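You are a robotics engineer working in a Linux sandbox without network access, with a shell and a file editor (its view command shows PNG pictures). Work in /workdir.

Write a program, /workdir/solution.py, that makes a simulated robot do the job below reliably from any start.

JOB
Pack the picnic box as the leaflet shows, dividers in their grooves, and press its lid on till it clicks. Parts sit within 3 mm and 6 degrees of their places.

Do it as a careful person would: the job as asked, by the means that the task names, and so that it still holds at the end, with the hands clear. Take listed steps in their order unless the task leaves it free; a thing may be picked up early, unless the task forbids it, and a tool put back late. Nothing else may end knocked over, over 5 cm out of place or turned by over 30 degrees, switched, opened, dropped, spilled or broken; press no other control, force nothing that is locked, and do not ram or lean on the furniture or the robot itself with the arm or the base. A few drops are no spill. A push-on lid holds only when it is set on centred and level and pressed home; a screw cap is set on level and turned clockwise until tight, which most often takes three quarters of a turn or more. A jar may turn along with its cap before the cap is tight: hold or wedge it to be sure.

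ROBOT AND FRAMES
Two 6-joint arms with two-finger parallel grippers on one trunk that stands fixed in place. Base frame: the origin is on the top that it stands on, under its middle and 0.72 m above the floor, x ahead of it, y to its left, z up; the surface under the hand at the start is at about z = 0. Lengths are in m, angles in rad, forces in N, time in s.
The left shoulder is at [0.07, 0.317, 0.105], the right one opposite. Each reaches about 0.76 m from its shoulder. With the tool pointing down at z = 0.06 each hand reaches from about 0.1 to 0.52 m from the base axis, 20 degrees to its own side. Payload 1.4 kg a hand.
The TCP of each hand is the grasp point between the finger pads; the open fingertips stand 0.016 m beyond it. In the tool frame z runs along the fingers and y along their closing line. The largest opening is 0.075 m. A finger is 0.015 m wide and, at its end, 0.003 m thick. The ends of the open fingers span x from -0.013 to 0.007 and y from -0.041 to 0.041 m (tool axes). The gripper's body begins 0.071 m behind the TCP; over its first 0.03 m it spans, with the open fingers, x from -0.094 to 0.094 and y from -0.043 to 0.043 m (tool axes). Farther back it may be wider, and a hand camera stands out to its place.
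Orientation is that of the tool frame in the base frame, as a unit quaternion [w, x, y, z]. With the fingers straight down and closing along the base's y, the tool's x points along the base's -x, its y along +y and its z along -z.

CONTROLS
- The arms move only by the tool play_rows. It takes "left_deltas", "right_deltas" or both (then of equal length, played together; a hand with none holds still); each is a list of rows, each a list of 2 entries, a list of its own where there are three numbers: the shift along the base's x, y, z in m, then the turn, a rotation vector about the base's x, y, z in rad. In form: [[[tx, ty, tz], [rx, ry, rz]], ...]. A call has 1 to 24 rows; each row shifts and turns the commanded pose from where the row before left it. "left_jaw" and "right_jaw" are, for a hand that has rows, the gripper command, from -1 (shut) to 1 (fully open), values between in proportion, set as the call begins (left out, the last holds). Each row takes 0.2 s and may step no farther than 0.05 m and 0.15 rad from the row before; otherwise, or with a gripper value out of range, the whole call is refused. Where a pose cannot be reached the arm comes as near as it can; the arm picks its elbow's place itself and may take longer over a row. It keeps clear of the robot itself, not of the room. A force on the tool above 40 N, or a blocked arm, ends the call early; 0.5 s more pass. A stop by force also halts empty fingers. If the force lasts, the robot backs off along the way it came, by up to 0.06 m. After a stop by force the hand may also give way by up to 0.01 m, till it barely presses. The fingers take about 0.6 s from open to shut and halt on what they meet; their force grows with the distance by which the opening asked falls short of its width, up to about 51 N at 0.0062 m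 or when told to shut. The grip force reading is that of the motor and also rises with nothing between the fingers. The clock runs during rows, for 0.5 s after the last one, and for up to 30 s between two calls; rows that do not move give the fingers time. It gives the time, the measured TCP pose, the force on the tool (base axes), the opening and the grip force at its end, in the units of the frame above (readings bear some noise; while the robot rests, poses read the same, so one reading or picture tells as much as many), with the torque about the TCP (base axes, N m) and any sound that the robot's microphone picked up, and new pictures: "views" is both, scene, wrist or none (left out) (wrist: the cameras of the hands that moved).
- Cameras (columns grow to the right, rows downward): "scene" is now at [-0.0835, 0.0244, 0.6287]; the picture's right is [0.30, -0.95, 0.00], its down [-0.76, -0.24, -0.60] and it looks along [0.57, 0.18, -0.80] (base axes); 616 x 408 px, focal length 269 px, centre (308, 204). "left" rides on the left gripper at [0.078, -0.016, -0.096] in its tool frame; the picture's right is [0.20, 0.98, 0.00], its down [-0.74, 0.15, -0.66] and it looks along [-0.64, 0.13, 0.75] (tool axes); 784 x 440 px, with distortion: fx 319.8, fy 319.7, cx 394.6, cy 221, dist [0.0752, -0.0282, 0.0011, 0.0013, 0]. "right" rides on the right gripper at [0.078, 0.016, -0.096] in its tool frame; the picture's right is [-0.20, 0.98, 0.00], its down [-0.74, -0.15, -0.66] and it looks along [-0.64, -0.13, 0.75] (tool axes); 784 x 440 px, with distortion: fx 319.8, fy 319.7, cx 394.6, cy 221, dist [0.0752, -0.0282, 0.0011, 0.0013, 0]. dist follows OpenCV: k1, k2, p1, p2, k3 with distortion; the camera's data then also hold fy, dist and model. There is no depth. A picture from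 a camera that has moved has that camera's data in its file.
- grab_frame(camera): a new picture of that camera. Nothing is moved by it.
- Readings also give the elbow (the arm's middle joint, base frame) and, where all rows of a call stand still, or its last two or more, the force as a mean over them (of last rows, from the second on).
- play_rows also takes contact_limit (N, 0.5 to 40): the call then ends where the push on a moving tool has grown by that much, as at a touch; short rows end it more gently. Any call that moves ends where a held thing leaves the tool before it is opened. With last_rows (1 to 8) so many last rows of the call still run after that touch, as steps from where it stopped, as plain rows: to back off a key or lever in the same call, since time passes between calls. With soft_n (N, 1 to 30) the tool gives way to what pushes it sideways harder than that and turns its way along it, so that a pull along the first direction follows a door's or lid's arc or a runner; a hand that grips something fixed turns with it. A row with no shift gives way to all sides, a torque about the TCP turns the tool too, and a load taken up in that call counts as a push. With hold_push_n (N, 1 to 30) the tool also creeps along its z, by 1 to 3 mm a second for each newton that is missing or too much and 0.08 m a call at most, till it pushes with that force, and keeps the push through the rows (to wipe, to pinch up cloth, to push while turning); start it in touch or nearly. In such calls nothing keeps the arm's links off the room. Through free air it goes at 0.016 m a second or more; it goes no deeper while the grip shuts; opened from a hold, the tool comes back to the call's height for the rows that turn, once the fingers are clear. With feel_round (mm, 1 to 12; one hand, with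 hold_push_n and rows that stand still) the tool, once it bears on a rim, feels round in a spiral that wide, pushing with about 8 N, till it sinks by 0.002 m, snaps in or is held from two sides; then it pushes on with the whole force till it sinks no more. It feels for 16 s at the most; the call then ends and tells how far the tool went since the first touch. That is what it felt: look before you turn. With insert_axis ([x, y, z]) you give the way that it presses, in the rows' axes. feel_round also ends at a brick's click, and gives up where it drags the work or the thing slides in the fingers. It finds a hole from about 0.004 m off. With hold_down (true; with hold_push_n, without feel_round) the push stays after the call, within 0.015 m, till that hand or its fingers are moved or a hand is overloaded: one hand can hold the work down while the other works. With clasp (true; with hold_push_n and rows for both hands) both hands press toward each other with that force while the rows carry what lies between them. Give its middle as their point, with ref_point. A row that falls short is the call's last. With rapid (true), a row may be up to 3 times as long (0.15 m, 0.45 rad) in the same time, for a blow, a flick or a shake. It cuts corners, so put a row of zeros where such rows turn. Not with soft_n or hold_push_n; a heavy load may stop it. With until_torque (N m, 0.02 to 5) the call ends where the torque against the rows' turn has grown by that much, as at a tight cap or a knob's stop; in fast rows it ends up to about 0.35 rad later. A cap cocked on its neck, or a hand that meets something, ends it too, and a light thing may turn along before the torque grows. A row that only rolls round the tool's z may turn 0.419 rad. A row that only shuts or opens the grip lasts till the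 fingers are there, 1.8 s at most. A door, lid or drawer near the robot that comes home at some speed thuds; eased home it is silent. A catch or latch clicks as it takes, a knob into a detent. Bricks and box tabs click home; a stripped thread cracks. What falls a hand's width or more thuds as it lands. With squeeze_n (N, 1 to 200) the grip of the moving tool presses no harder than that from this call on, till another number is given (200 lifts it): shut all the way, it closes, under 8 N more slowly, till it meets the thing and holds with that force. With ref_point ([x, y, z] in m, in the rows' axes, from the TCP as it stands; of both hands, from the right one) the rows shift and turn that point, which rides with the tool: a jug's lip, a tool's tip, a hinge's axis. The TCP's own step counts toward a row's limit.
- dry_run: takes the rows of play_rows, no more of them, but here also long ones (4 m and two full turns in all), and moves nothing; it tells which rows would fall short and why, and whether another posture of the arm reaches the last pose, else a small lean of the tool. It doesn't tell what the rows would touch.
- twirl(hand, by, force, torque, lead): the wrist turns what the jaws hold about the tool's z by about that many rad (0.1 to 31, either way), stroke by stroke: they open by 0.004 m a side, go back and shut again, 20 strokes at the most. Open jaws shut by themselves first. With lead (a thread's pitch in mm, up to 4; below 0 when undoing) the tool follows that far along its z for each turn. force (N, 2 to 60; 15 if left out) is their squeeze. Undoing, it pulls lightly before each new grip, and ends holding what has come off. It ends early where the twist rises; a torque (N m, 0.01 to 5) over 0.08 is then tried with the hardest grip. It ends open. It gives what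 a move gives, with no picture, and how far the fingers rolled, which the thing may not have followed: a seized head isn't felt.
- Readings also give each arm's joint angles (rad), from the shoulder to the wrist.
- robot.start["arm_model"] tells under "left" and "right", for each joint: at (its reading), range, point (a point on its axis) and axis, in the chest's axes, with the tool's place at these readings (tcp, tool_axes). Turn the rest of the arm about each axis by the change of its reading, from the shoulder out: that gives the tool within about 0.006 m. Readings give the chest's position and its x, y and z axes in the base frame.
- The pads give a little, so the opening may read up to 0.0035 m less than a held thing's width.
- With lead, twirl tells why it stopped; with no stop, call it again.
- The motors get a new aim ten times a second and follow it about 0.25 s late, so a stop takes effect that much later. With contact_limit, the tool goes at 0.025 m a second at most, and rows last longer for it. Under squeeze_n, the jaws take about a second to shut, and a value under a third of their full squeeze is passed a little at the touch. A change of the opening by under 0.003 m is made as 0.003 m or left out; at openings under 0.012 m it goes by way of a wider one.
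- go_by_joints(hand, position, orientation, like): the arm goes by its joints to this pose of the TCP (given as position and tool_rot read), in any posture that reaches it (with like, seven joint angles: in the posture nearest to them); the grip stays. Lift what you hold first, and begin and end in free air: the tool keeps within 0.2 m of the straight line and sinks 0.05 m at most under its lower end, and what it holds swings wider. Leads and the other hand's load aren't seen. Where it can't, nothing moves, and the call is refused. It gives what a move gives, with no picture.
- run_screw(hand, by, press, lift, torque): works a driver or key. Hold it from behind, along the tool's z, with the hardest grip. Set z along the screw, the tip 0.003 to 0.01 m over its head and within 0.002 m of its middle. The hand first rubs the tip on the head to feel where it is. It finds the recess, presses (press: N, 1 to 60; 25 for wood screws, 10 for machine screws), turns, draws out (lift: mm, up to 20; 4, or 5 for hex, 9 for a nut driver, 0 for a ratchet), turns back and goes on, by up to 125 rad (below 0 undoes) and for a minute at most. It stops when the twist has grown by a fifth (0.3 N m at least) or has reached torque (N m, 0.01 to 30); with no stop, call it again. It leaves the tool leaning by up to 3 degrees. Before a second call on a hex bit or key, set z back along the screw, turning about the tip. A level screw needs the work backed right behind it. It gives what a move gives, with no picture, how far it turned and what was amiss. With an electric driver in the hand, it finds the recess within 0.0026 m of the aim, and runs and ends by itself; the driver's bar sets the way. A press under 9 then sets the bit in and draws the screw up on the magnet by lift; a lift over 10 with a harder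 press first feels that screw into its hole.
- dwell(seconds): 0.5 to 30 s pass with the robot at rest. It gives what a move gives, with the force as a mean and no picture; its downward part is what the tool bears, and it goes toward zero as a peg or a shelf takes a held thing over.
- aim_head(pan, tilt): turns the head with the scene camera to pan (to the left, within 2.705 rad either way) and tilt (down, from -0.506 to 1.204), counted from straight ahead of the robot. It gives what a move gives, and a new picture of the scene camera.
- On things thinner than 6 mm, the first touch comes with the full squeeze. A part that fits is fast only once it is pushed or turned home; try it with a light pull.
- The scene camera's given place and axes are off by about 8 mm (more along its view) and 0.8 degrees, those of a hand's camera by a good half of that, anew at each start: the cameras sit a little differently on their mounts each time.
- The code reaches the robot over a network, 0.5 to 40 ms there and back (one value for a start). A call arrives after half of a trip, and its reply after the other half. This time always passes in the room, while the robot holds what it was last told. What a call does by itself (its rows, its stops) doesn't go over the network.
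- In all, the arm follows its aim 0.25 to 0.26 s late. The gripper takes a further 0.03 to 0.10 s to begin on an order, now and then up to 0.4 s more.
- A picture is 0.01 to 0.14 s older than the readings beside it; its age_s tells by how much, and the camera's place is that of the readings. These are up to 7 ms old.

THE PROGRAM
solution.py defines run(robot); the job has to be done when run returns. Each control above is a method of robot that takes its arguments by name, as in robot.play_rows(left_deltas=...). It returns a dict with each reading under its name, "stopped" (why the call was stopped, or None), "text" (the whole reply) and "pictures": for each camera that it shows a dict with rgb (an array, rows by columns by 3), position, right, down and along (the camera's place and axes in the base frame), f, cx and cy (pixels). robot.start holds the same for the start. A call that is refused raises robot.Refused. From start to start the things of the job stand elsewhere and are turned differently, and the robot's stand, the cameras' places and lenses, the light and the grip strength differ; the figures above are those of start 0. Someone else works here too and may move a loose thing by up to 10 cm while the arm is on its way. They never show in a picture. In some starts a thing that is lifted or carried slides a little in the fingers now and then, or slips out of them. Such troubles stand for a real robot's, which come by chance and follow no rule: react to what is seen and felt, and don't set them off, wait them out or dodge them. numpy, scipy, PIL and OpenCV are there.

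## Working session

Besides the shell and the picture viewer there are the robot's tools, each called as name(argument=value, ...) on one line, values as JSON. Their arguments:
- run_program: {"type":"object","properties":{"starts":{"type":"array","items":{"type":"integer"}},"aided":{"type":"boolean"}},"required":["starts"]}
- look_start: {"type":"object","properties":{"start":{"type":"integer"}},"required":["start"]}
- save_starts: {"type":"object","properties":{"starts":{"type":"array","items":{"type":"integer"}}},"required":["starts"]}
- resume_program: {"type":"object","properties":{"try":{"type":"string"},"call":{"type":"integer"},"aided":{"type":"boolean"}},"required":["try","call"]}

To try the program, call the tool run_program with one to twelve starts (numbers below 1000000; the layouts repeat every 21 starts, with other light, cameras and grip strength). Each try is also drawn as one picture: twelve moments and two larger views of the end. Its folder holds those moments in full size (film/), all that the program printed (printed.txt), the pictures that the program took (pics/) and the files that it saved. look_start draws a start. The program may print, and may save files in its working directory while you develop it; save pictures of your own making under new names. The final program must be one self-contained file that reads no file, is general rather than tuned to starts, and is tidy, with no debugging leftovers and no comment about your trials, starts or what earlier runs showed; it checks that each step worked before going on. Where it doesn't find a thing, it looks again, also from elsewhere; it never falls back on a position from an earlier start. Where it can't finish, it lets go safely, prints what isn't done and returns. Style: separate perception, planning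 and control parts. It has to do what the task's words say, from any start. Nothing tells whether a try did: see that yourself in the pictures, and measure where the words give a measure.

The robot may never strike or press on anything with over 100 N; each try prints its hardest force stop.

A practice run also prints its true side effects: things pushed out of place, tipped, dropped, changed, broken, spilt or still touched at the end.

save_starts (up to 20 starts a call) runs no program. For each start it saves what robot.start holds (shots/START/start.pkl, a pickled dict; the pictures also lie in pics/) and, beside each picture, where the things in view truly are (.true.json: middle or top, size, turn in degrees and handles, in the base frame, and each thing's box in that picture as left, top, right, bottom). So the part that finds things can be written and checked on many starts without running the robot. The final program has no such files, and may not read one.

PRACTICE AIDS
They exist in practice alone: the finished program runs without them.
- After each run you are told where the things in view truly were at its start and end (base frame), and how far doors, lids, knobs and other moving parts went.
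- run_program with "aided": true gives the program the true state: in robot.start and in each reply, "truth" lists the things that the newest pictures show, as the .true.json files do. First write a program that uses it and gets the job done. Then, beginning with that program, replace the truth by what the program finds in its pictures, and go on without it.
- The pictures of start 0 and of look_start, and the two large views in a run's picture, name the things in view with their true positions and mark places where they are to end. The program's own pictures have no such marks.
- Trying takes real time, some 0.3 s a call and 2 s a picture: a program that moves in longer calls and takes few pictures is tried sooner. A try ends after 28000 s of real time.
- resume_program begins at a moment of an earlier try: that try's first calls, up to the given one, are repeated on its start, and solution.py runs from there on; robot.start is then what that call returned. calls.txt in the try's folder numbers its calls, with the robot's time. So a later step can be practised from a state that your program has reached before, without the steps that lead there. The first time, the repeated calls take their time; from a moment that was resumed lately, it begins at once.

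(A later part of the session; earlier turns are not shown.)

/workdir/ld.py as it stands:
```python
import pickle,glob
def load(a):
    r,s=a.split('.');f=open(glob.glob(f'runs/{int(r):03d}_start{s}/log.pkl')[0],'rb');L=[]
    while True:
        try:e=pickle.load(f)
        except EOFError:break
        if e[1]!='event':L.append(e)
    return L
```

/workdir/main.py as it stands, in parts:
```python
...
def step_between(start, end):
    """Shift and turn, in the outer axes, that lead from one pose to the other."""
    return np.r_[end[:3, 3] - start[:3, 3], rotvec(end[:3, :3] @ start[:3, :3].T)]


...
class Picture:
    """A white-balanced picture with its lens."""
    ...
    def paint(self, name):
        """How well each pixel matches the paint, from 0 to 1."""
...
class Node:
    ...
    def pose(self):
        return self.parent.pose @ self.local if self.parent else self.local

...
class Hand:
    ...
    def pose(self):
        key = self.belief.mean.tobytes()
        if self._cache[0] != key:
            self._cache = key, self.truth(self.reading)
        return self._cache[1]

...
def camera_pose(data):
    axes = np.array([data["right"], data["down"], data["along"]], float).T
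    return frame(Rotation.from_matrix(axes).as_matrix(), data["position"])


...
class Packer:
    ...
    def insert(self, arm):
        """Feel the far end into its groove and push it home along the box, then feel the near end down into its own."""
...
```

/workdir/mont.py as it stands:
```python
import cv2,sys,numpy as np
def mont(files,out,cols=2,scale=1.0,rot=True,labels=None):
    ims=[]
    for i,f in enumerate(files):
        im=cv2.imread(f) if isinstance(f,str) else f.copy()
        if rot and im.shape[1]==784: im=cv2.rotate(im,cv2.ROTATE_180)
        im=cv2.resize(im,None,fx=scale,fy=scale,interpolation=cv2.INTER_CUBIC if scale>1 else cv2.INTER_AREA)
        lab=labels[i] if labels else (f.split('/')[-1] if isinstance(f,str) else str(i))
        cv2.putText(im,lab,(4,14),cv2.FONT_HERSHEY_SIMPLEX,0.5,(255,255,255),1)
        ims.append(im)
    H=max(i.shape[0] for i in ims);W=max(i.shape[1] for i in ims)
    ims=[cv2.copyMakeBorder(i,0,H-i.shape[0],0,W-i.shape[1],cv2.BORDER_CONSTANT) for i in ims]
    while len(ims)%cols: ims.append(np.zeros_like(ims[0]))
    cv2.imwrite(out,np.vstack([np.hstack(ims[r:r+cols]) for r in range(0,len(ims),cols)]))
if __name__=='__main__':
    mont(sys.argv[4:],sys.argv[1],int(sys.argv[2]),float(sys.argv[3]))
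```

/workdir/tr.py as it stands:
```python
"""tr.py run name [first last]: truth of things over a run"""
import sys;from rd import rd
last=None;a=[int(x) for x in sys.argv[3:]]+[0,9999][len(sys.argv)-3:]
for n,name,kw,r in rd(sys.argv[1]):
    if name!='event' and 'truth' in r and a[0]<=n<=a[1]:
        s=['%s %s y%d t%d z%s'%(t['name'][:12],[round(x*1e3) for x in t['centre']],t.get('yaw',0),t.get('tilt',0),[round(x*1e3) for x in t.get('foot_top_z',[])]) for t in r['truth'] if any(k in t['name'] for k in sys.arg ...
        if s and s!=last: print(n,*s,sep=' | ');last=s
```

```bash
cd /workdir; awk '$1>=146 && $1<=200' runs/022_start1/dev.txt | grep -v slide | cut -c1-190 | head -50; python3 tr.py 22.1 "roll" 146 250 | cut -c1-260 | head -20
```

```text
 146  188.6   508   look left 0.5s fingers 0.95/177 | mat 1.00/170 | box 0.93/165 | long divider 0.94/207 | short divider 0.88/34 | roll 0.98/63 | lid 0.93/102
 146  188.6   508 DONE roll 0.48 [-1.4 -0.4  0.2  0.2  0.3  0. ]
 146  188.6   508 ===  roll
 146  188.6   508 PACKED roll 0.48
 146  188.6   508 ===  roll
 148  192.0   514    travel [ 3.2 -0.4  0.7 -0.  -4.7  3.6]
 149  192.0   518   look left 0.4s fingers 0.88/177 | mat 0.91/106 | lid 0.95/291 | roll found 1.78 0.99/77 | roll found 1.52 1.00/78
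 149  192.0   519 pick roll left [ 3.3 10. ] [591.  593.1  21. ] tilt 40 True
 151  195.5   524    travel [  5.3   0.5   8.5   9.7 -26.   -8. ]
 152  195.5   528   look left 1.3s fingers 0.91/171 | mat 0.44/121 | roll 0.26/89 | roll 0.07/94 | lid 0.25/252
 152  195.5   528 SETBACK the roll is not where it was
 152  195.5   528 ===  roll
 154  199.0   537   look scene 1.3s red cup 1.00/40 | lid found 1.49 0.95/179 | roll found 1.15 0.81/26
 156  202.9   542    travel [ 1.5  3.6  2.   0.5 -7.3  6.4]
 157  202.9   545   look left 0.8s fingers 0.97/171 | mat 0.31/167 | box 0.21/103 | long divider 0.01/91 | blue cup 0.00/84
 159  205.7   549    travel [-0.  -1.2  0.4 -2.7 -3.9  4.4]
 160  205.7   552   look left 0.3s fingers 0.98/171 | mat 0.96/190 | box 1.00/62 | blue cup 0.00/76 | blue cup found 1 0.94/52
 161  208.0   555    travel [-0.8  0.7 -0.1  1.4 -2.5 -2.7]
 162  209.0   557    travel [-0.4 -1.1  1.8  1.5 -4.2 -1.2]
 163  210.0   560   look scene 0.2s red cup 1.00/40 | lid 0.95/155
 164  211.6   564   look scene 0.2s red cup 0.35/40 | lid 0.57/151
 165  213.6   568   look scene 0.3s red cup 0.50/40 | lid 0.61/170
 166  215.4   572   look scene 0.2s red cup 0.38/40 | lid 0.59/156
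 168  218.4   577    travel [  4.   -0.    0.3  -0.7 -11.2   0.7]
 169  218.4   579   look left 0.8s fingers 0.91/172 | mat 0.91/129 | roll 0.98/83 | lid found 1.58 0.93/193 | roll found 1.81 1.00/85
 169  218.4   582 pick roll left [ 3.3 10. ] [590.7 593.2  20.9] tilt 40 True
 171  222.7   587    travel [  7.3   1.4  10.6  11.8 -32.   -3.1]
 172  222.7   590   look left 1.5s fingers 0.94/172 | mat 0.36/128 | roll 0.21/87 | roll 0.14/87 | lid 0.22/249
 172  222.7   590 SETBACK the roll is not where it was
 172  222.7   590 ===  roll
 174  226.5   598   look scene 2.3s red cup 1.00/40 | lid found 1.46 0.92/179
 176  230.1   603    travel [-0.6 -0.8 -1.5 -5.4 12.3 -9.3]
 177  230.1   605   look left 0.6s fingers 0.93/172 | mat 0.52/118 | roll 0.07/74 | roll found 1.34 0.67/69 | roll found 1.03 0.66/29
 179  231.9   608    travel [ 0.3  1.  -1.  -0.4  0.4 -0.2]
 180  231.9   610   look left 0.5s fingers 0.94/172 | mat 0.96/116 | lid found 1.57 0.92/254
 182  233.5   612    travel [-0.1  0.4 -1.1  0.9  1.5 -2.6]
 183  233.5   614   look left 0.2s fingers 0.92/172 | mat 0.97/115 | lid 0.93/247
 183  233.5   614 SETBACK it was something else
 183  233.5   614 ===  roll
 185  235.3   616    travel [ 2.1 -1.2 -0.5 -1.6  2.7 -4.9]
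 186  235.3   619   look left 0.4s fingers 0.95/172 | mat 0.85/88 | lid 0.25/16 | roll found 1.48 0.98/90
 188  238.2   623    travel [  1.5   0.5   4.3   5.5 -10.4   0.3]
 189  238.2   626   look left 0.1s fingers 0.96/172 | roll 0.99/83
 189  238.2   626 SETBACK it was something else
 189  238.2   626 ===  roll
 189  238.2   628 pick roll left [ 3.3 10. ] [521.2 693.1  15. ] tilt 40 True
 191  243.1   635    travel [  5.2   2.7  11.5  25.  -35.5  -5.3]
 192  243.1   637   look left 0.7s fingers 0.87/172 | mat 0.22/104 | roll 0.12/90 | lid 0.29/38
 192  243.1   637 SETBACK the roll is not where it was
 192  243.1   637 ===  roll
146 | seaweed rice [610, 596, 21] y89 t0 z[6, 36] | seaweed rice [544, 695, 15] y108 t0 z[0, 30] | seaweed rice [468, 252, 25] y-119 t0 z[10, 40] | seaweed rice [437, 223, 25] y55 t0 z[10, 40]
227 | seaweed rice [544, 695, 15] y108 t0 z[0, 30] | seaweed rice [468, 252, 25] y-119 t0 z[10, 40] | seaweed rice [437, 223, 25] y55 t0 z[10, 40]
231 | seaweed rice [468, 252, 25] y-119 t0 z[10, 40] | seaweed rice [437, 223, 25] y55 t0 z[10, 40]
234 | seaweed rice [544, 695, 15] y108 t0 z[0, 30] | seaweed rice [468, 252, 25] y-119 t0 z[10, 40] | seaweed rice [437, 223, 25] y55 t0 z[10, 40]
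235 | seaweed rice [468, 252, 25] y-119 t0 z[10, 40] | seaweed rice [437, 223, 25] y55 t0 z[10, 40]
236 | seaweed rice [610, 596, 21] y89 t0 z[6, 36] | seaweed rice [544, 695, 15] y108 t0 z[0, 30] | seaweed rice [468, 252, 25] y-119 t0 z[10, 40] | seaweed rice [437, 223, 25] y55 t0 z[10, 40]
237 | seaweed rice [544, 695, 15] y108 t0 z[0, 30] | seaweed rice [468, 252, 25] y-119 t0 z[10, 40] | seaweed rice [437, 223, 25] y55 t0 z[10, 40]
240 | seaweed rice [610, 596, 21] y89 t0 z[6, 36] | seaweed rice [544, 695, 15] y108 t0 z[0, 30] | seaweed rice [468, 252, 25] y-119 t0 z[10, 40] | seaweed rice [437, 223, 25] y55 t0 z[10, 40]
```

```bash
cd /workdir; python3 - <<'E'
from ld import *
L=load('22.1')
for n,name,kw,r in L:
    if 146<=n<=193 and name=='play_rows':
        print(n,len(kw['left_deltas']) if 'left_deltas' in kw else 'R',r['left_position'],r['left_wrist_force'],r['left_joint angles'],[k for k in r if 'leant' in k or 'heard' in k],r['stopped'])
E
python3 rv.py 22.1 1 784 440 149 152 157 160 2>&1 | tail -3;  python3 tr.py 22.1 "lid,cup" 140 200 | cut -c1-260 | head
```

```text
148 11 [0.5452, 0.5526, 0.071] [-2.3, -1.4, 0.6] [-0.463, 0.644, 0.0, 1.293, 0.517, 1.611, -0.072] [] None
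151 4 [0.5911, 0.5786, 0.067] [4.6, 1.7, 0.8] [-0.468, 1.077, 0.0, 0.499, 0.955, 1.607, -0.079] [] None
153 2 [0.587, 0.5778, 0.0769] [3.3, 1.3, 0.8] [-0.469, 1.075, 0.0, 0.461, 1.0, 1.607, -0.084] [] None
156 9 [0.4159, 0.3744, 0.1006] [0.1, -0.7, -1.4] [-0.185, 0.422, 0.0, 1.395, 1.213, 1.597, -0.077] [] None
159 7 [0.4217, 0.367, 0.1013] [1.1, -0.3, -0.2] [-0.239, 0.407, 0.0, 1.415, 1.204, 1.59, 0.572] [] None
161 7 [0.2723, 0.3577, 0.1509] [1.2, 0.9, 0.2] [-0.232, 0.045, 0.0, 1.695, 1.485, 1.597, -0.065] [] None
162 R [0.2722, 0.3578, 0.1509] [1.2, -0.7, 0.7] [-0.232, 0.045, 0.0, 1.695, 1.485, 1.599, -0.065] [] None
168 11 [0.549, 0.597, 0.078] [-2.7, -2.2, -0.3] [-0.525, 0.749, 0.0, 1.094, 0.6, 1.62, -0.072] [] None
171 3 [0.5884, 0.577, 0.0655] [3.2, 1.7, -0.4] [-0.463, 1.065, 0.0, 0.525, 0.949, 1.635, -0.044] [] None
173 2 [0.584, 0.5738, 0.0794] [0.0, 0.1, -0.9] [-0.459, 1.04, 0.0, 0.515, 0.984, 1.639, -0.042] [] None
176 3 [0.5453, 0.5482, 0.101] [-2.9, -0.9, -1.2] [-0.456, 0.826, 0.0, 0.801, 0.986, 1.614, -0.056] [] None
179 3 [0.5832, 0.5729, 0.0741] [-4.3, -2.0, 0.0] [-0.463, 0.834, 0.0, 0.963, 0.639, 1.618, -0.063] [] None
182 2 [0.5811, 0.5757, 0.0734] [0.7, 0.5, 1.0] [-0.469, 0.838, 0.0, 0.96, 0.644, 1.616, -0.063] [] None
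185 5 [0.5161, 0.6734, 0.0744] [-2.5, -2.3, -1.2] [-0.667, 0.831, 0.0, 0.97, 0.635, 1.625, -0.058] [] None
188 9 [0.5322, 0.6612, 0.0812] [1.9, 1.3, 0.6] [-0.707, 0.787, 0.0, 1.056, 0.604, 1.593, 0.953] [] None
191 10 [0.5293, 0.6733, 0.0665] [2.1, 1.8, -0.2] [-0.66, 1.134, 0.0, 0.38, 1.03, 1.59, -0.101] [] None
193 2 [0.5245, 0.6702, 0.0782] [1.5, 2.2, 0.8] [-0.658, 1.072, 0.0, 0.459, 1.011, 1.593, -0.103] [] None
140 | fluted cup [454, 389, 17] y-165 t0 z[6, 29] | fluted cup [194, 203, 17] y-78 t0 z[6, 29] | snap lid [654, 463, 31] y-135 t0 z[6, 55]
154 | fluted cup [454, 389, 17] y-165 t0 z[6, 29] | fluted cup [194, 203, 17] y-78 t0 z[6, 29] | snap lid [654, 463, 31] y-135 t0 z[6, 55] | cupcake [532, -409, 192] y0 t0 z[]
156 | fluted cup [454, 389, 17] y-165 t0 z[6, 29] | fluted cup [194, 203, 17] y-78 t0 z[6, 29] | snap lid [654, 463, 31] y-135 t0 z[6, 55]
168 | fluted cup [454, 389, 17] y-165 t0 z[6, 29] | fluted cup [194, 203, 17] y-78 t0 z[6, 29] | snap lid [654, 463, 31] y-135 t0 z[6, 55] | cupcake [532, -409, 192] y0 t0 z[]
```

View /workdir/v/a.png

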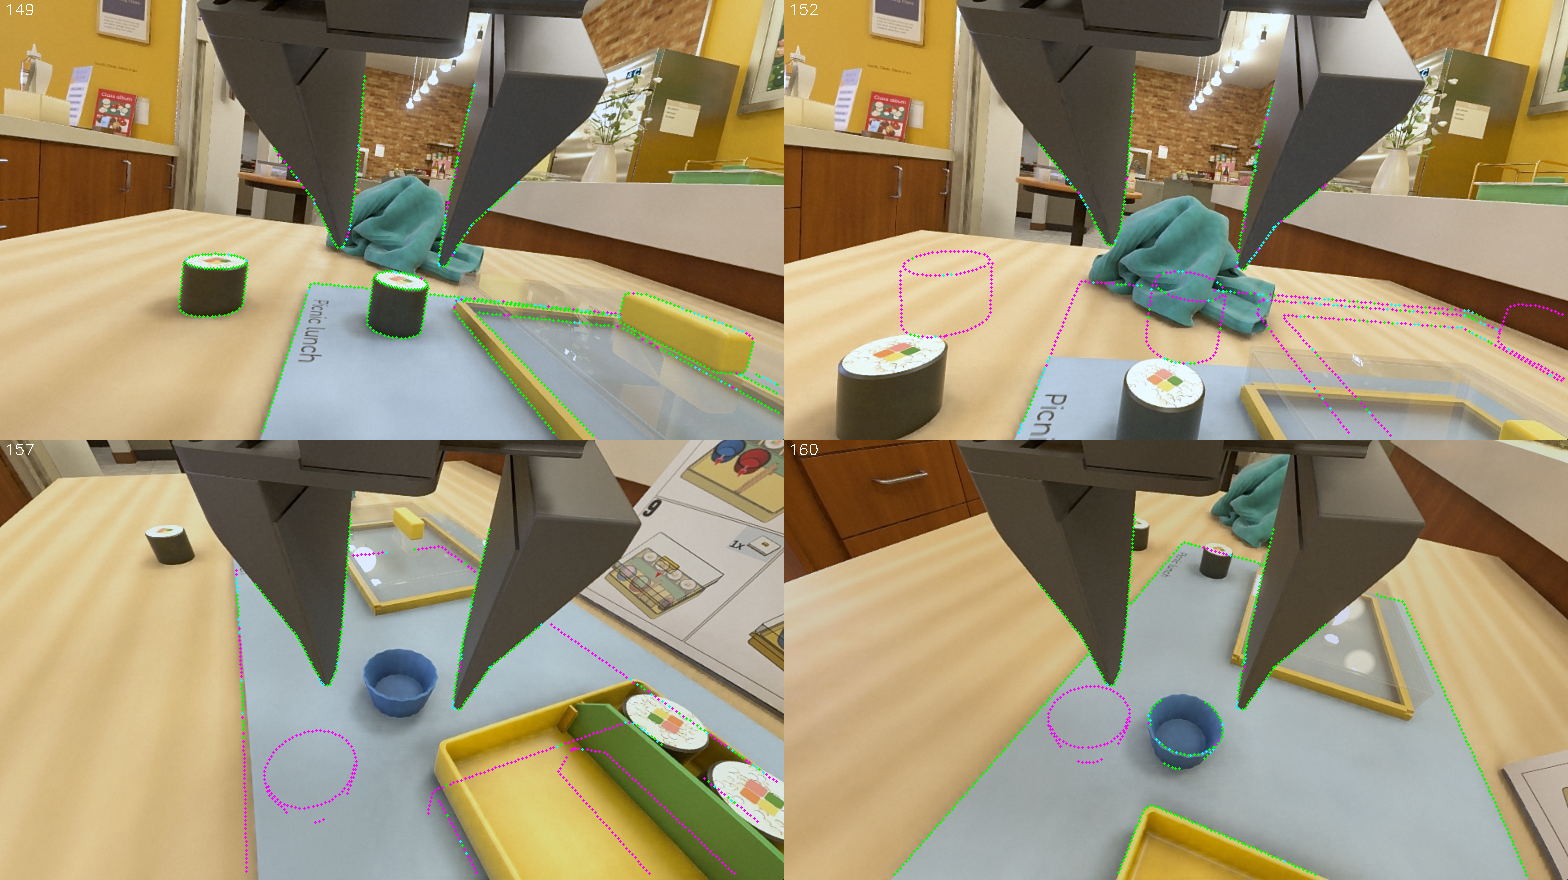

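```bash
cd /workdir; cat > e.py <<'E'
import rec,main as M,numpy as np,glob,sys
from main import *
for n in (149,152,157,160,169,172,177,192):
    sc,name,data,truth=rec.load(f'runs/022_start1/snap/{n:04d}l.pkl')
    h=sc.hands['left'];cam=h.reading@h.camera.base
    print(n,step_between(cam,camera_pose(data))*1e3,data.get('age_s'),h.joints,step_between(h.reading,h.pose)*1e3)
from ld import *
for n,name,kw,r in load('22.1'):
    if n in(150,151): print(n,name,kw,r.get('text')[:600])
E
python3 e.py
```

```text
149 [ 0.2 -0.  -0.1 -1.5  1.3  1.7] 0.082 [ 0.5  0.6  1.3  0.5  0.  -0.1] [ -22.8    4.5   11.6  -30.8 -103.8   65.4]
152 [ 0.4 -0.3  0.3  1.3 -0.4  2.6] 0.075 [ 0.5  1.1  0.5  1.   0.  -0.1] [-24.5   4.3   8.3 -32.6 -94.3  72.3]
157 [ 0.3 -0.4 -0.3  0.4  1.   0.4] 0.099 [ 0.2  0.4  1.4  1.2  0.  -0.1] [-19.   -2.9   2.5 -20.1 -80.9  98.4]
160 [ 0.8 -0.2 -0.3 -0.9  1.3  2.1] 0.079 [0.2 0.4 1.4 1.2 0.  0.6] [-17.   -0.7   4.1 -16.8 -81.5  97.1]
169 [ 0.3  0.  -0.4  0.6 -0.5  1.3] 0.102 [ 0.5  0.8  1.1  0.6  0.  -0.1] [-26.5   3.8   9.  -31.6 -95.7  66.7]
172 [ 0.7 -0.3 -0.4 -0.5  0.9  0.8] 0.075 [ 0.5  1.1  0.5  1.   0.1 -0. ] [-25.3   4.1   7.7 -31.4 -93.   71.6]
177 [ 0.2 -0.4  0.1  0.6  0.1  1.5] 0.088 [ 0.5  0.8  0.8  1.   0.  -0.1] [-26.5   5.8   6.1 -30.3 -87.   83.4]
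192 [ 0.  -0.1 -0.1 -2.3  2.1  1.1] 0.086 [ 0.7  1.2  0.3  1.   0.  -0.1] [-28.8   5.2   5.9 -19.1 -93.4  73. ]
150 dry_run {'left_deltas': [[[0.007270903518347471, -0.020290803605414798, 0.0017585367275831654], [-0.003331090379083271, 0.010878276287759116, -0.006144925099709436]], [[0.009364517797202931, -0.008947447040978052, 0.0019336612553218502], [-0.0030610734942565576, 0.005230790509857971, -0.0015085353876908493]], [[0.00826289583358697, -0.0038569299835031767, 0.0013391620892485856], [-0.0030734382032505266, 0.00522209843178943, -0.0015061357467436329]], [[0.0071316461590154034, 0.0009665843724786516, 0.0007470545356455527], [-0.0030857840503875434, 0.0052134007940273204, -0.0015036621727003282]], [[0.005974023358605418, 0.005786744151324852, 0.0001592619997042577], [-0.003098110616158029, 0.0052046978343679795, -0.0015011147143357301]], [[0.0047933670097802805, 0.01058125769313345, -0.0004223284206672506], [-0.003110417481557595, 0.005195989791401152, -0.0014984934235230815]], [[0.003593091866674669, 0.015613873732079453, -0.0009958719374012215], [-0.0031227042281098284, 0.005187276904505247, -0.0014957983552363124]], [[0.002376677800269067, 0.026826440303690968, -0.0015595718818952609], [-0.0031349704378843316, 0.0051785594138356586, -0.0014930295675505594]], [[0.012091885628419452, 0.006088517552086947, -0.04949021679705719], [0.00010947471196278601, -0.0002723417178749111, 1.897564733642763e-05]]]} every row is in reach
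151 play_rows {'left_deltas': [[[0.021727321554914636, -0.03213277802000569, 0.00456692551057486], [-0.008247311357308105, 0.019232304473949084, -0.008570195337330319]], [[0.0240413528778175, 0.028409484335538582, 0.0001971615712559327], [-0.013022354085877428, 0.021852248614398075, -0.006302820074197223]], [[0.0029984489107500734, 0.03040301330727846, -0.0018041827142911138], [-0.003760493308282979, 0.00621531634808866, -0.0017919740895136747]], [[0, 0, 0], [0, 0, 0]]], 'left_jaw': 0.3813333333333333} clock: 195.5
left_position: [0.5911, 0.5786, 0.067]
left_tool_rot: [0.285, -0.189, 0.935, 0.097]
left_wrist_force: [4.6, 1.7, 0.8]
left_wrist_torque: [0.01, 0.02, 0.02]
left_grip_width: 0.0518
left_gripper_force: 0.0
left_joint angles: [-0.468, 1.077, 0.0, 0.499, 0.955, 1.607, -0.079]
left_elbow: [0.2848, 0.4139, 0.2298]
right_position: [0.2536, -0.3507, 0.1482]
right_tool_rot: [-0.002, 0.13, 0.992, -0.001]
right_wrist_force: [-1.5, -0.5, 0.3]
right_wrist_torque: [0.0, 0.01, 0.01]
right_grip_width: 0.0751
right_gripper_force: 0.1
right_joint angles: [-0.255, -0.099, 0.0, 1.829, 1.415, 1.574, 0
```

```bash
cd /workdir; cat > e.py <<'E'
import rec,main as M,numpy as np,glob,sys,cv2
from main import *
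from scipy.optimize import least_squares
A=np.array([[610,596,36],[544,695,30]])*1e-3
for n in (149,152,169,172,177,180,186,192):
    sc,name,data,truth=rec.load(f'runs/022_start1/snap/{n:04d}l.pkl')
    pic=Picture(data,sc.gains['left']);h=sc.hands['left']
    m=(pic.paint('rice')>.4)&(pic.hsv[2]>.7)
    m=cv2.morphologyEx(m.astype('u1'),cv2.MORPH_CLOSE,np.ones((7,7),'u1'))
    c,lab,st,ce=cv2.connectedComponentsWithStats(m)
    print(n,'read cam',camera_pose(data)[:3,3]*1e3,'belief',h.camera.pose[:3,3]*1e3,np.round(h.joints,2)*100,[(np.round(783-ce[i,0]),np.round(439-ce[i,1]),int(st[i,2]),int(st[i,3])) for i in range(1,c) if 300<st[i,4]<6000 and ce[i,1]<220].__repr__().replace('np.float64',''))
E
python3 e.py; python3 - <<'E'
import cv2,glob
fs=sorted(glob.glob('/workdir/runs/022_start1/pics/*'))
print([f.split('/')[-1] for f in fs if 'png' in f][55:75])
E
ls runs/022_start1/film; sed -n 148,156p runs/022_start1/calls.txt | cut -c1-200
```

```text
149 read cam [442.4 485.6  94.3] belief [423.3 485.   95.3] [ 46.  65. 129.  52.   4.  -7.] [((247.0), (385.0), 26, 31), ((766.0), (339.0), 51, 31), ((412.0), (283.0), 84, 25), ((547.0), (270.0), 154, 49)]
152 read cam [490.2 512.7 100.1] belief [468.6 511.8  98.4] [ 47. 109.  47.  97.   3.  -8.] []
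169 read cam [451.2 522.8 100. ] belief [429.  521.8 100.2] [ 53.  75. 109.  61.   5.  -7.] [((321.0), (405.0), 33, 74), ((626.0), (300.0), 271, 88), ((472.0), (321.0), 86, 33)]
172 read cam [490.9 506.9  98.7] belief [468.4 506.2  97.6] [ 46. 107.  51.  96.   7.  -4.] [((379.0), (360.0), 72, 44), ((440.0), (339.0), 48, 27), ((517.0), (327.0), 31, 25), ((297.0), (294.0), 25, 53)]
177 read cam [447.7 482.5 143.7] belief [424.3 482.6 140.7] [46. 83. 79. 99.  4. -6.] [((281.0), (340.0), 35, 65), ((414.0), (254.0), 74, 26)]
180 read cam [480.7 504.2  95.5] belief [457.9 504.6  96.5] [46. 84. 95. 64.  5. -6.] [((216.0), (393.0), 51, 62), ((114.0), (387.0), 59, 41), ((49.0), (337.0), 106, 77), ((404.0), (311.0), 106, 28)]
186 read cam [430.6 584.8  95.7] belief [406.8 586.5  95.7] [67. 83. 96. 64.  5. -6.] [((427.0), (429.0), 58, 32)]
192 read cam [440.6 592.1 100.8] belief [416.  592.5  97.7] [ 66. 115.  34. 105.   2. -10.] []
['179_left.png', '181_scene.png', '184_left.png', '187_left.png', '190_scene.png', '191_scene.png', '192_scene.png', '193_scene.png', '196_left.png', '199_left.png', '201_scene.png', '204_left.png', '207_left.png', '210_left.png', '213_left.png', '216_left.png', '220_left.png', '222_scene.png', '225_left.png', '228_left.png']
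00_0s.png
01_25s.png
02_58s.png
03_82s.png
04_108s.png
05_139s.png
06_185s.png
07_212s.png
08_241s.png
09_273s.png
10_301s.png
11_313s.png
148 192.0 s play_rows
149 192.0 s grab_frame
150 194.2 s dry_run
151 195.5 s play_rows
152 195.6 s grab_frame
153 198.0 s play_rows
154 199.0 s aim_head
155 200.4 s dry_run
156 202.9 s play_rows
```

```bash
cd /workdir; cat > e.py <<'E'
import rec,main as M,numpy as np,glob,sys,cv2
from mont import mont
ims=[];lab=[]
for n in (149,152,169,172,177,180):
    sc,name,data,truth=rec.load(f'runs/022_start1/snap/{n:04d}l.pkl')
    ims.append(cv2.rotate(cv2.cvtColor(data['rgb'],cv2.COLOR_RGB2BGR),cv2.ROTATE_180));lab.append(str(n))
mont(ims,'/workdir/v/a.png',2,1,labels=lab,rot=False)
E
python3 e.py; python3 - <<'E'
import sys;sys.path.insert(0,'/workdir')
from ld import *
for n,name,kw,r in load('22.1'):
    if n in (149,152):
        for t in r.get('truth',[]):
            if 'roll' in t['name']: print(n,t)
E
```

```text
149 {'name': 'seaweed rice roll', 'centre': [0.61, 0.596, 0.021], 'size': [0.036, 0.036, 0.03], 'yaw': 89.0, 'tilt': 0, 'foot_top_z': [0.006, 0.036]}
149 {'name': 'seaweed rice roll', 'centre': [0.544, 0.695, 0.015], 'size': [0.036, 0.036, 0.03], 'yaw': 108.0, 'tilt': 0, 'foot_top_z': [0.0, 0.03]}
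149 {'name': 'seaweed rice roll', 'centre': [0.468, 0.252, 0.025], 'size': [0.036, 0.036, 0.03], 'yaw': -119.0, 'tilt': 0, 'foot_top_z': [0.01, 0.04]}
149 {'name': 'seaweed rice roll', 'centre': [0.437, 0.223, 0.025], 'size': [0.036, 0.036, 0.03], 'yaw': 55.0, 'tilt': 0, 'foot_top_z': [0.01, 0.04]}
152 {'name': 'seaweed rice roll', 'centre': [0.61, 0.596, 0.021], 'size': [0.036, 0.036, 0.03], 'yaw': 89.0, 'tilt': 0, 'foot_top_z': [0.006, 0.036]}
152 {'name': 'seaweed rice roll', 'centre': [0.544, 0.695, 0.015], 'size': [0.036, 0.036, 0.03], 'yaw': 108.0, 'tilt': 0, 'foot_top_z': [0.0, 0.03]}
152 {'name': 'seaweed rice roll', 'centre': [0.468, 0.252, 0.025], 'size': [0.036, 0.036, 0.03], 'yaw': -119.0, 'tilt': 0, 'foot_top_z': [0.01, 0.04]}
152 {'name': 'seaweed rice roll', 'centre': [0.437, 0.223, 0.025], 'size': [0.036, 0.036, 0.03], 'yaw': 55.0, 'tilt': 0, 'foot_top_z': [0.01, 0.04]}
```

View /workdir/v/a.png

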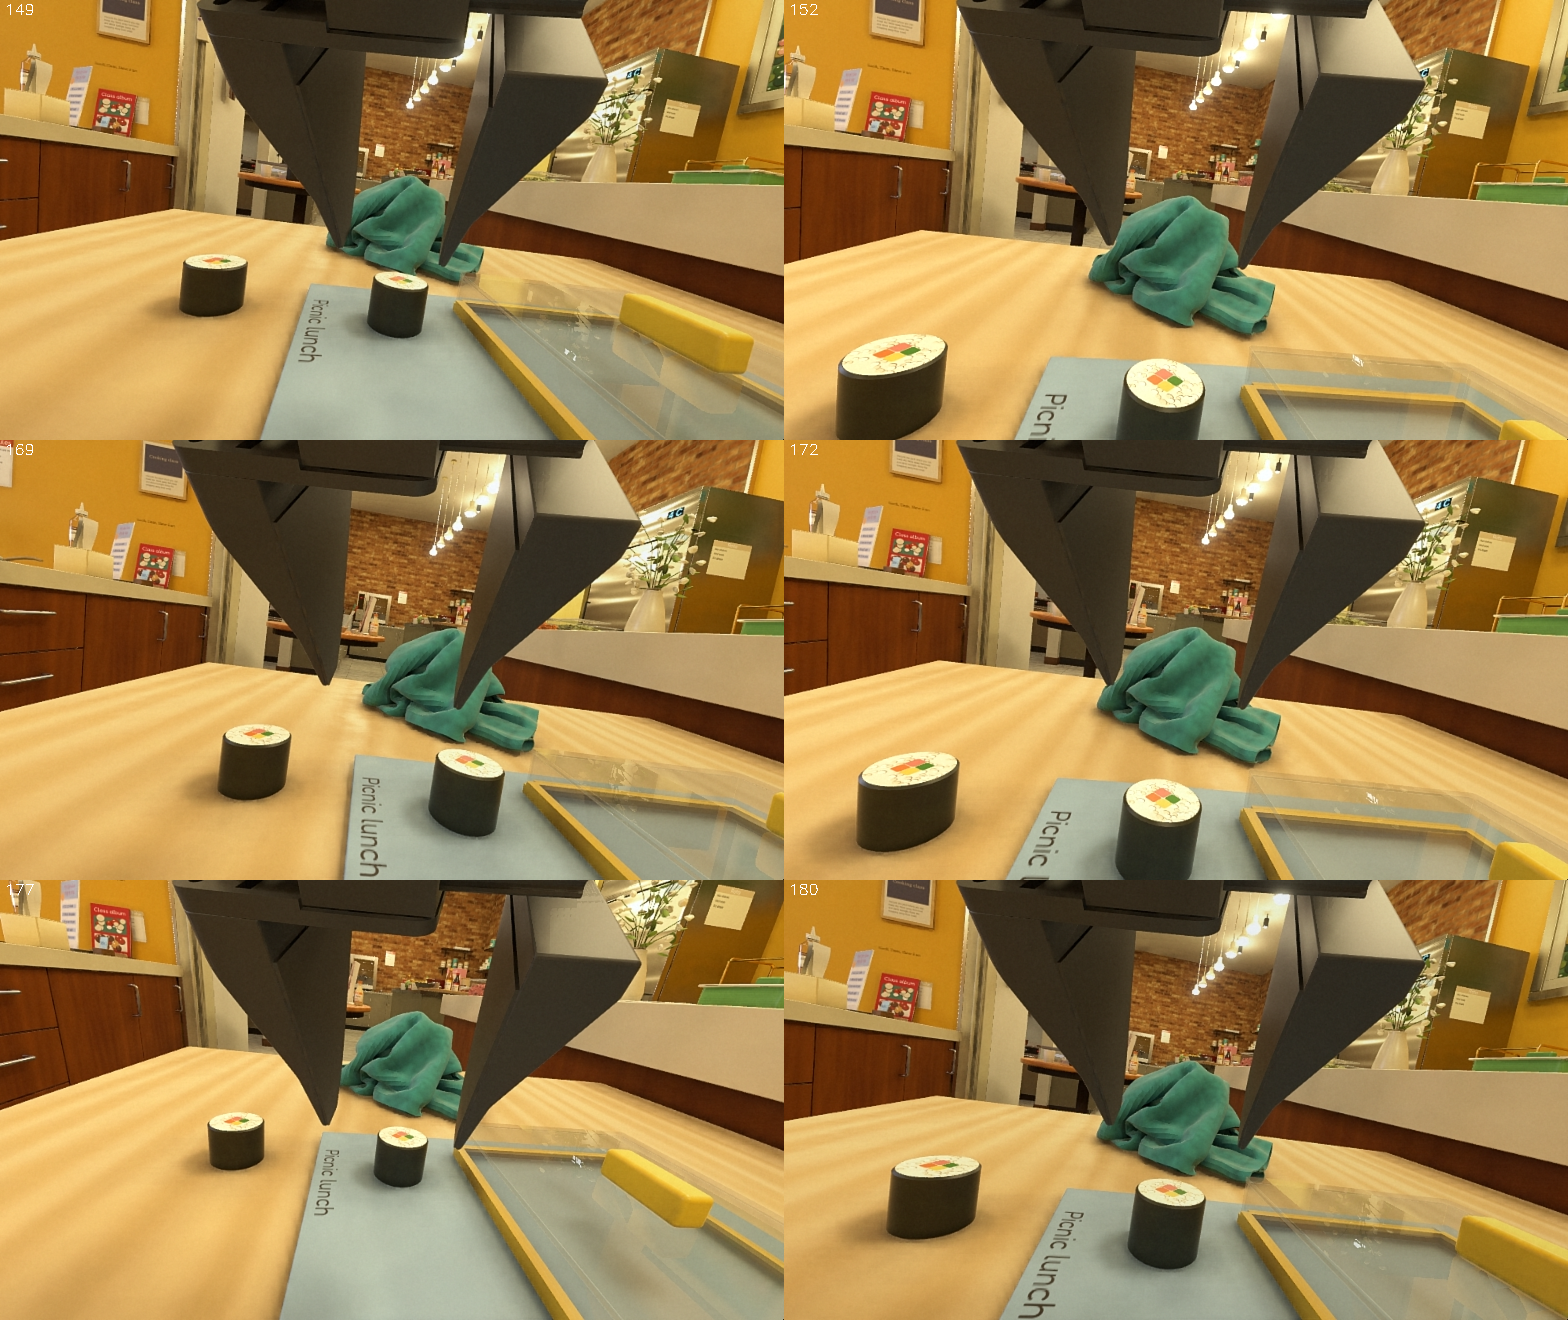

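```bash
cd /workdir; cat > e.py <<'E'
import glob,re,numpy as np
from ld import load
for d in sorted(glob.glob('runs/0*_start*')):
    r,s=re.match(r'runs/(\d+)_start(\d+)',d).groups()
    if int(r)<12: continue
    try: L=load(f'{r}.{s}')
    except Exception as e: continue
    looks={}
    for l in open(d+'/dev.txt'):
        m=re.match(r' *(\d+) +[\d.]+ +\d+ +look (left|right) \S+ (.*)',l)
        if m: looks[int(m[1])]=(m[2],m[3])
    prev={};last={}
    for n,name,kw,q in L:
        if name in('start','play_rows'):
            for h in('left','right'):
                j=np.array(q[h+'_joint angles'])
                if name=='play_rows' and h+'_deltas' in kw:
                    rows=np.array(kw[h+'_deltas']);last[h]=(j,j-prev[h],len(rows),int((abs(rows).sum((1,2))==0).sum()))
                prev[h]=j
        if n in looks and looks[n][0] in last:
            h,t=looks[n];j,dj,k,z=last[h]
            sup=re.findall(r'(\w+) (\d\.\d\d)/',t);sup=[(a,b) for a,b in sup if a!='fingers']
            sp=abs(dj[3])/max(k-z,1)
            if j[3]<0.72 or sp>.2: print(f'{int(r)}.{s} {n} el {j[3]:.2f} d {dj[3]:.2f} rows {k-z}+{z}',' '.join(a[:3]+b for a,b in sup[:4]),'W'*('WIDE' in t))
E
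python3 e.py > e.txt; wc -l e.txt; awk '{print}' e.txt | sort -k4,4n | awk 'NR<=45'; echo; awk '{split($8,a,"+"); s=($6<0?-$6:$6)/a[1]; if (s>0.2 && $4>=0.72) print}' e.txt | head -20
```

```text
151 e.txt
12.7 238 el 0.02 d -0.23 rows 7+1 mat0.01 rol0.83 
12.7 240 el 0.02 d 0.00 rows 8+0 mat0.02 rol0.94 
12.7 242 el 0.02 d 0.00 rows 6+0 mat0.01 rol0.92 
12.7 244 el 0.02 d 0.00 rows 5+0 mat0.00 rol0.98 
12.7 246 el 0.02 d -0.00 rows 8+0 mat0.58 rol0.82 W
12.7 248 el 0.02 d 0.00 rows 6+0 mat0.58 rol0.81 
12.7 250 el 0.02 d 0.00 rows 5+0 mat0.59 rol0.79 
12.7 253 el 0.02 d 0.00 rows 2+1 mat0.06 rol0.85 W
12.7 255 el 0.02 d -0.01 rows 8+0 mat0.72 rol0.98 
12.7 257 el 0.02 d 0.00 rows 5+0 mat0.72 rol0.87 
12.7 259 el 0.02 d 0.00 rows 5+0 mat0.72 rol0.86 
12.7 263 el 0.02 d 0.00 rows 2+1 mat0.72 rol0.72 lid0.29 
12.7 266 el 0.02 d 0.00 rows 2+1 mat0.79 rol0.88 
12.7 268 el 0.02 d -0.00 rows 9+0 mat0.75 rol0.79 
12.7 270 el 0.02 d 0.00 rows 5+0 mat0.76 rol0.86 
12.7 272 el 0.02 d 0.00 rows 5+0 mat0.75 rol0.86 
22.1 192 el 0.38 d -0.68 rows 9+1 mat0.22 rol0.12 lid0.29 
19.5 150 el 0.40 d -0.20 rows 7+0 mat0.99 box0.90 div0.88 div0.34 
22.1 206 el 0.42 d -0.86 rows 3+1 mat0.39 rol0.26 rol0.07 lid0.22 
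12.7 148 el 0.43 d -0.04 rows 5+0 mat0.53 rol0.88 lid0.94 W
12.7 150 el 0.44 d 0.01 rows 5+0 mat0.99 rol0.87 lid0.88 W
22.1 243 el 0.45 d -0.46 rows 5+1 mat0.38 rol0.11 rol0.14 lid0.23 
12.7 146 el 0.46 d -0.12 rows 6+0 mat0.55 rol0.85 lid0.95 W
22.1 223 el 0.47 d -0.45 rows 1+1 mat0.41 rol0.21 rol0.08 lid0.28 
15.7 184 el 0.49 d -1.27 rows 20+1 mat0.71 box0.87 div0.89 div0.50 
22.1 152 el 0.50 d -0.79 rows 3+1 mat0.44 rol0.26 rol0.07 lid0.25 
20.8 380 el 0.51 d -0.00 rows 1+1 rol0.96 rol0.01 lid1.00 090.71 
26.18 100 el 0.52 d -0.08 rows 7+0 mat0.97 rol0.83 
20.1 157 el 0.53 d -0.22 rows 11+1  
20.8 416 el 0.53 d -0.22 rows 5+0 mat0.92 rol0.74 lid0.72 
22.1 172 el 0.53 d -0.57 rows 2+1 mat0.36 rol0.21 rol0.14 lid0.22 
26.18 102 el 0.53 d 0.01 rows 5+0 mat0.99 rol0.82 
27.18 307 el 0.53 d -0.25 rows 6+1  
20.8 396 el 0.54 d 0.02 rows 1+1 rol0.99 lid0.83 
20.8 443 el 0.54 d 0.01 rows 2+1 mat1.00 rol0.98 lid0.46 W
24.11 10 el 0.54 d -0.35 rows 3+1 mat0.95 rol1.00 
27.18 115 el 0.54 d -0.03 rows 5+0 mat1.00 rol0.90 
12.7 142 el 0.55 d -0.23 rows 20+1 mat0.96 rol0.91 lid0.90 
19.13 146 el 0.55 d -1.17 rows 4+1 mat0.99 lid0.75 
19.13 149 el 0.55 d 0.00 rows 5+0 mat1.00 lid0.77 
19.5 154 el 0.55 d -0.08 rows 5+0 mat1.00 box0.16 div0.83 div0.00 
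27.18 97 el 0.55 d -0.65 rows 2+1 rol0.92 
15.7 186 el 0.56 d 0.07 rows 8+0 mat0.79 box0.32 div0.34 div0.32 W
19.5 156 el 0.56 d 0.01 rows 5+0 mat1.00 box0.01 div0.84 div0.00 
20.14 250 el 0.56 d -1.09 rows 20+1 mat0.96 rol1.00 lid0.97 W

18.8 114 el 1.88 d 1.23 rows 5+1 mat0.94 lid0.90 
18.8 122 el 0.76 d -1.20 rows 5+1 mat1.00 lid0.84 
19.13 138 el 1.61 d 0.87 rows 4+1 mat0.94 lid0.86 
19.5 393 el 1.24 d 0.25 rows 1+1 mat0.00 lid0.00 
20.7 105 el 0.85 d -0.22 rows 1+1 mat0.94 rol1.00 rol0.99 lid0.91 
24.14 213 el 0.73 d -0.57 rows 2+1 mat0.96 rol0.98 
26.14 262 el 0.76 d -0.56 rows 2+1 mat0.96 rol1.00 
27.14 283 el 0.75 d -0.55 rows 2+1 mat0.98 rol0.99 
27.7 180 el 0.85 d -0.21 rows 1+1 mat0.96 rol1.00 lid0.93 
```

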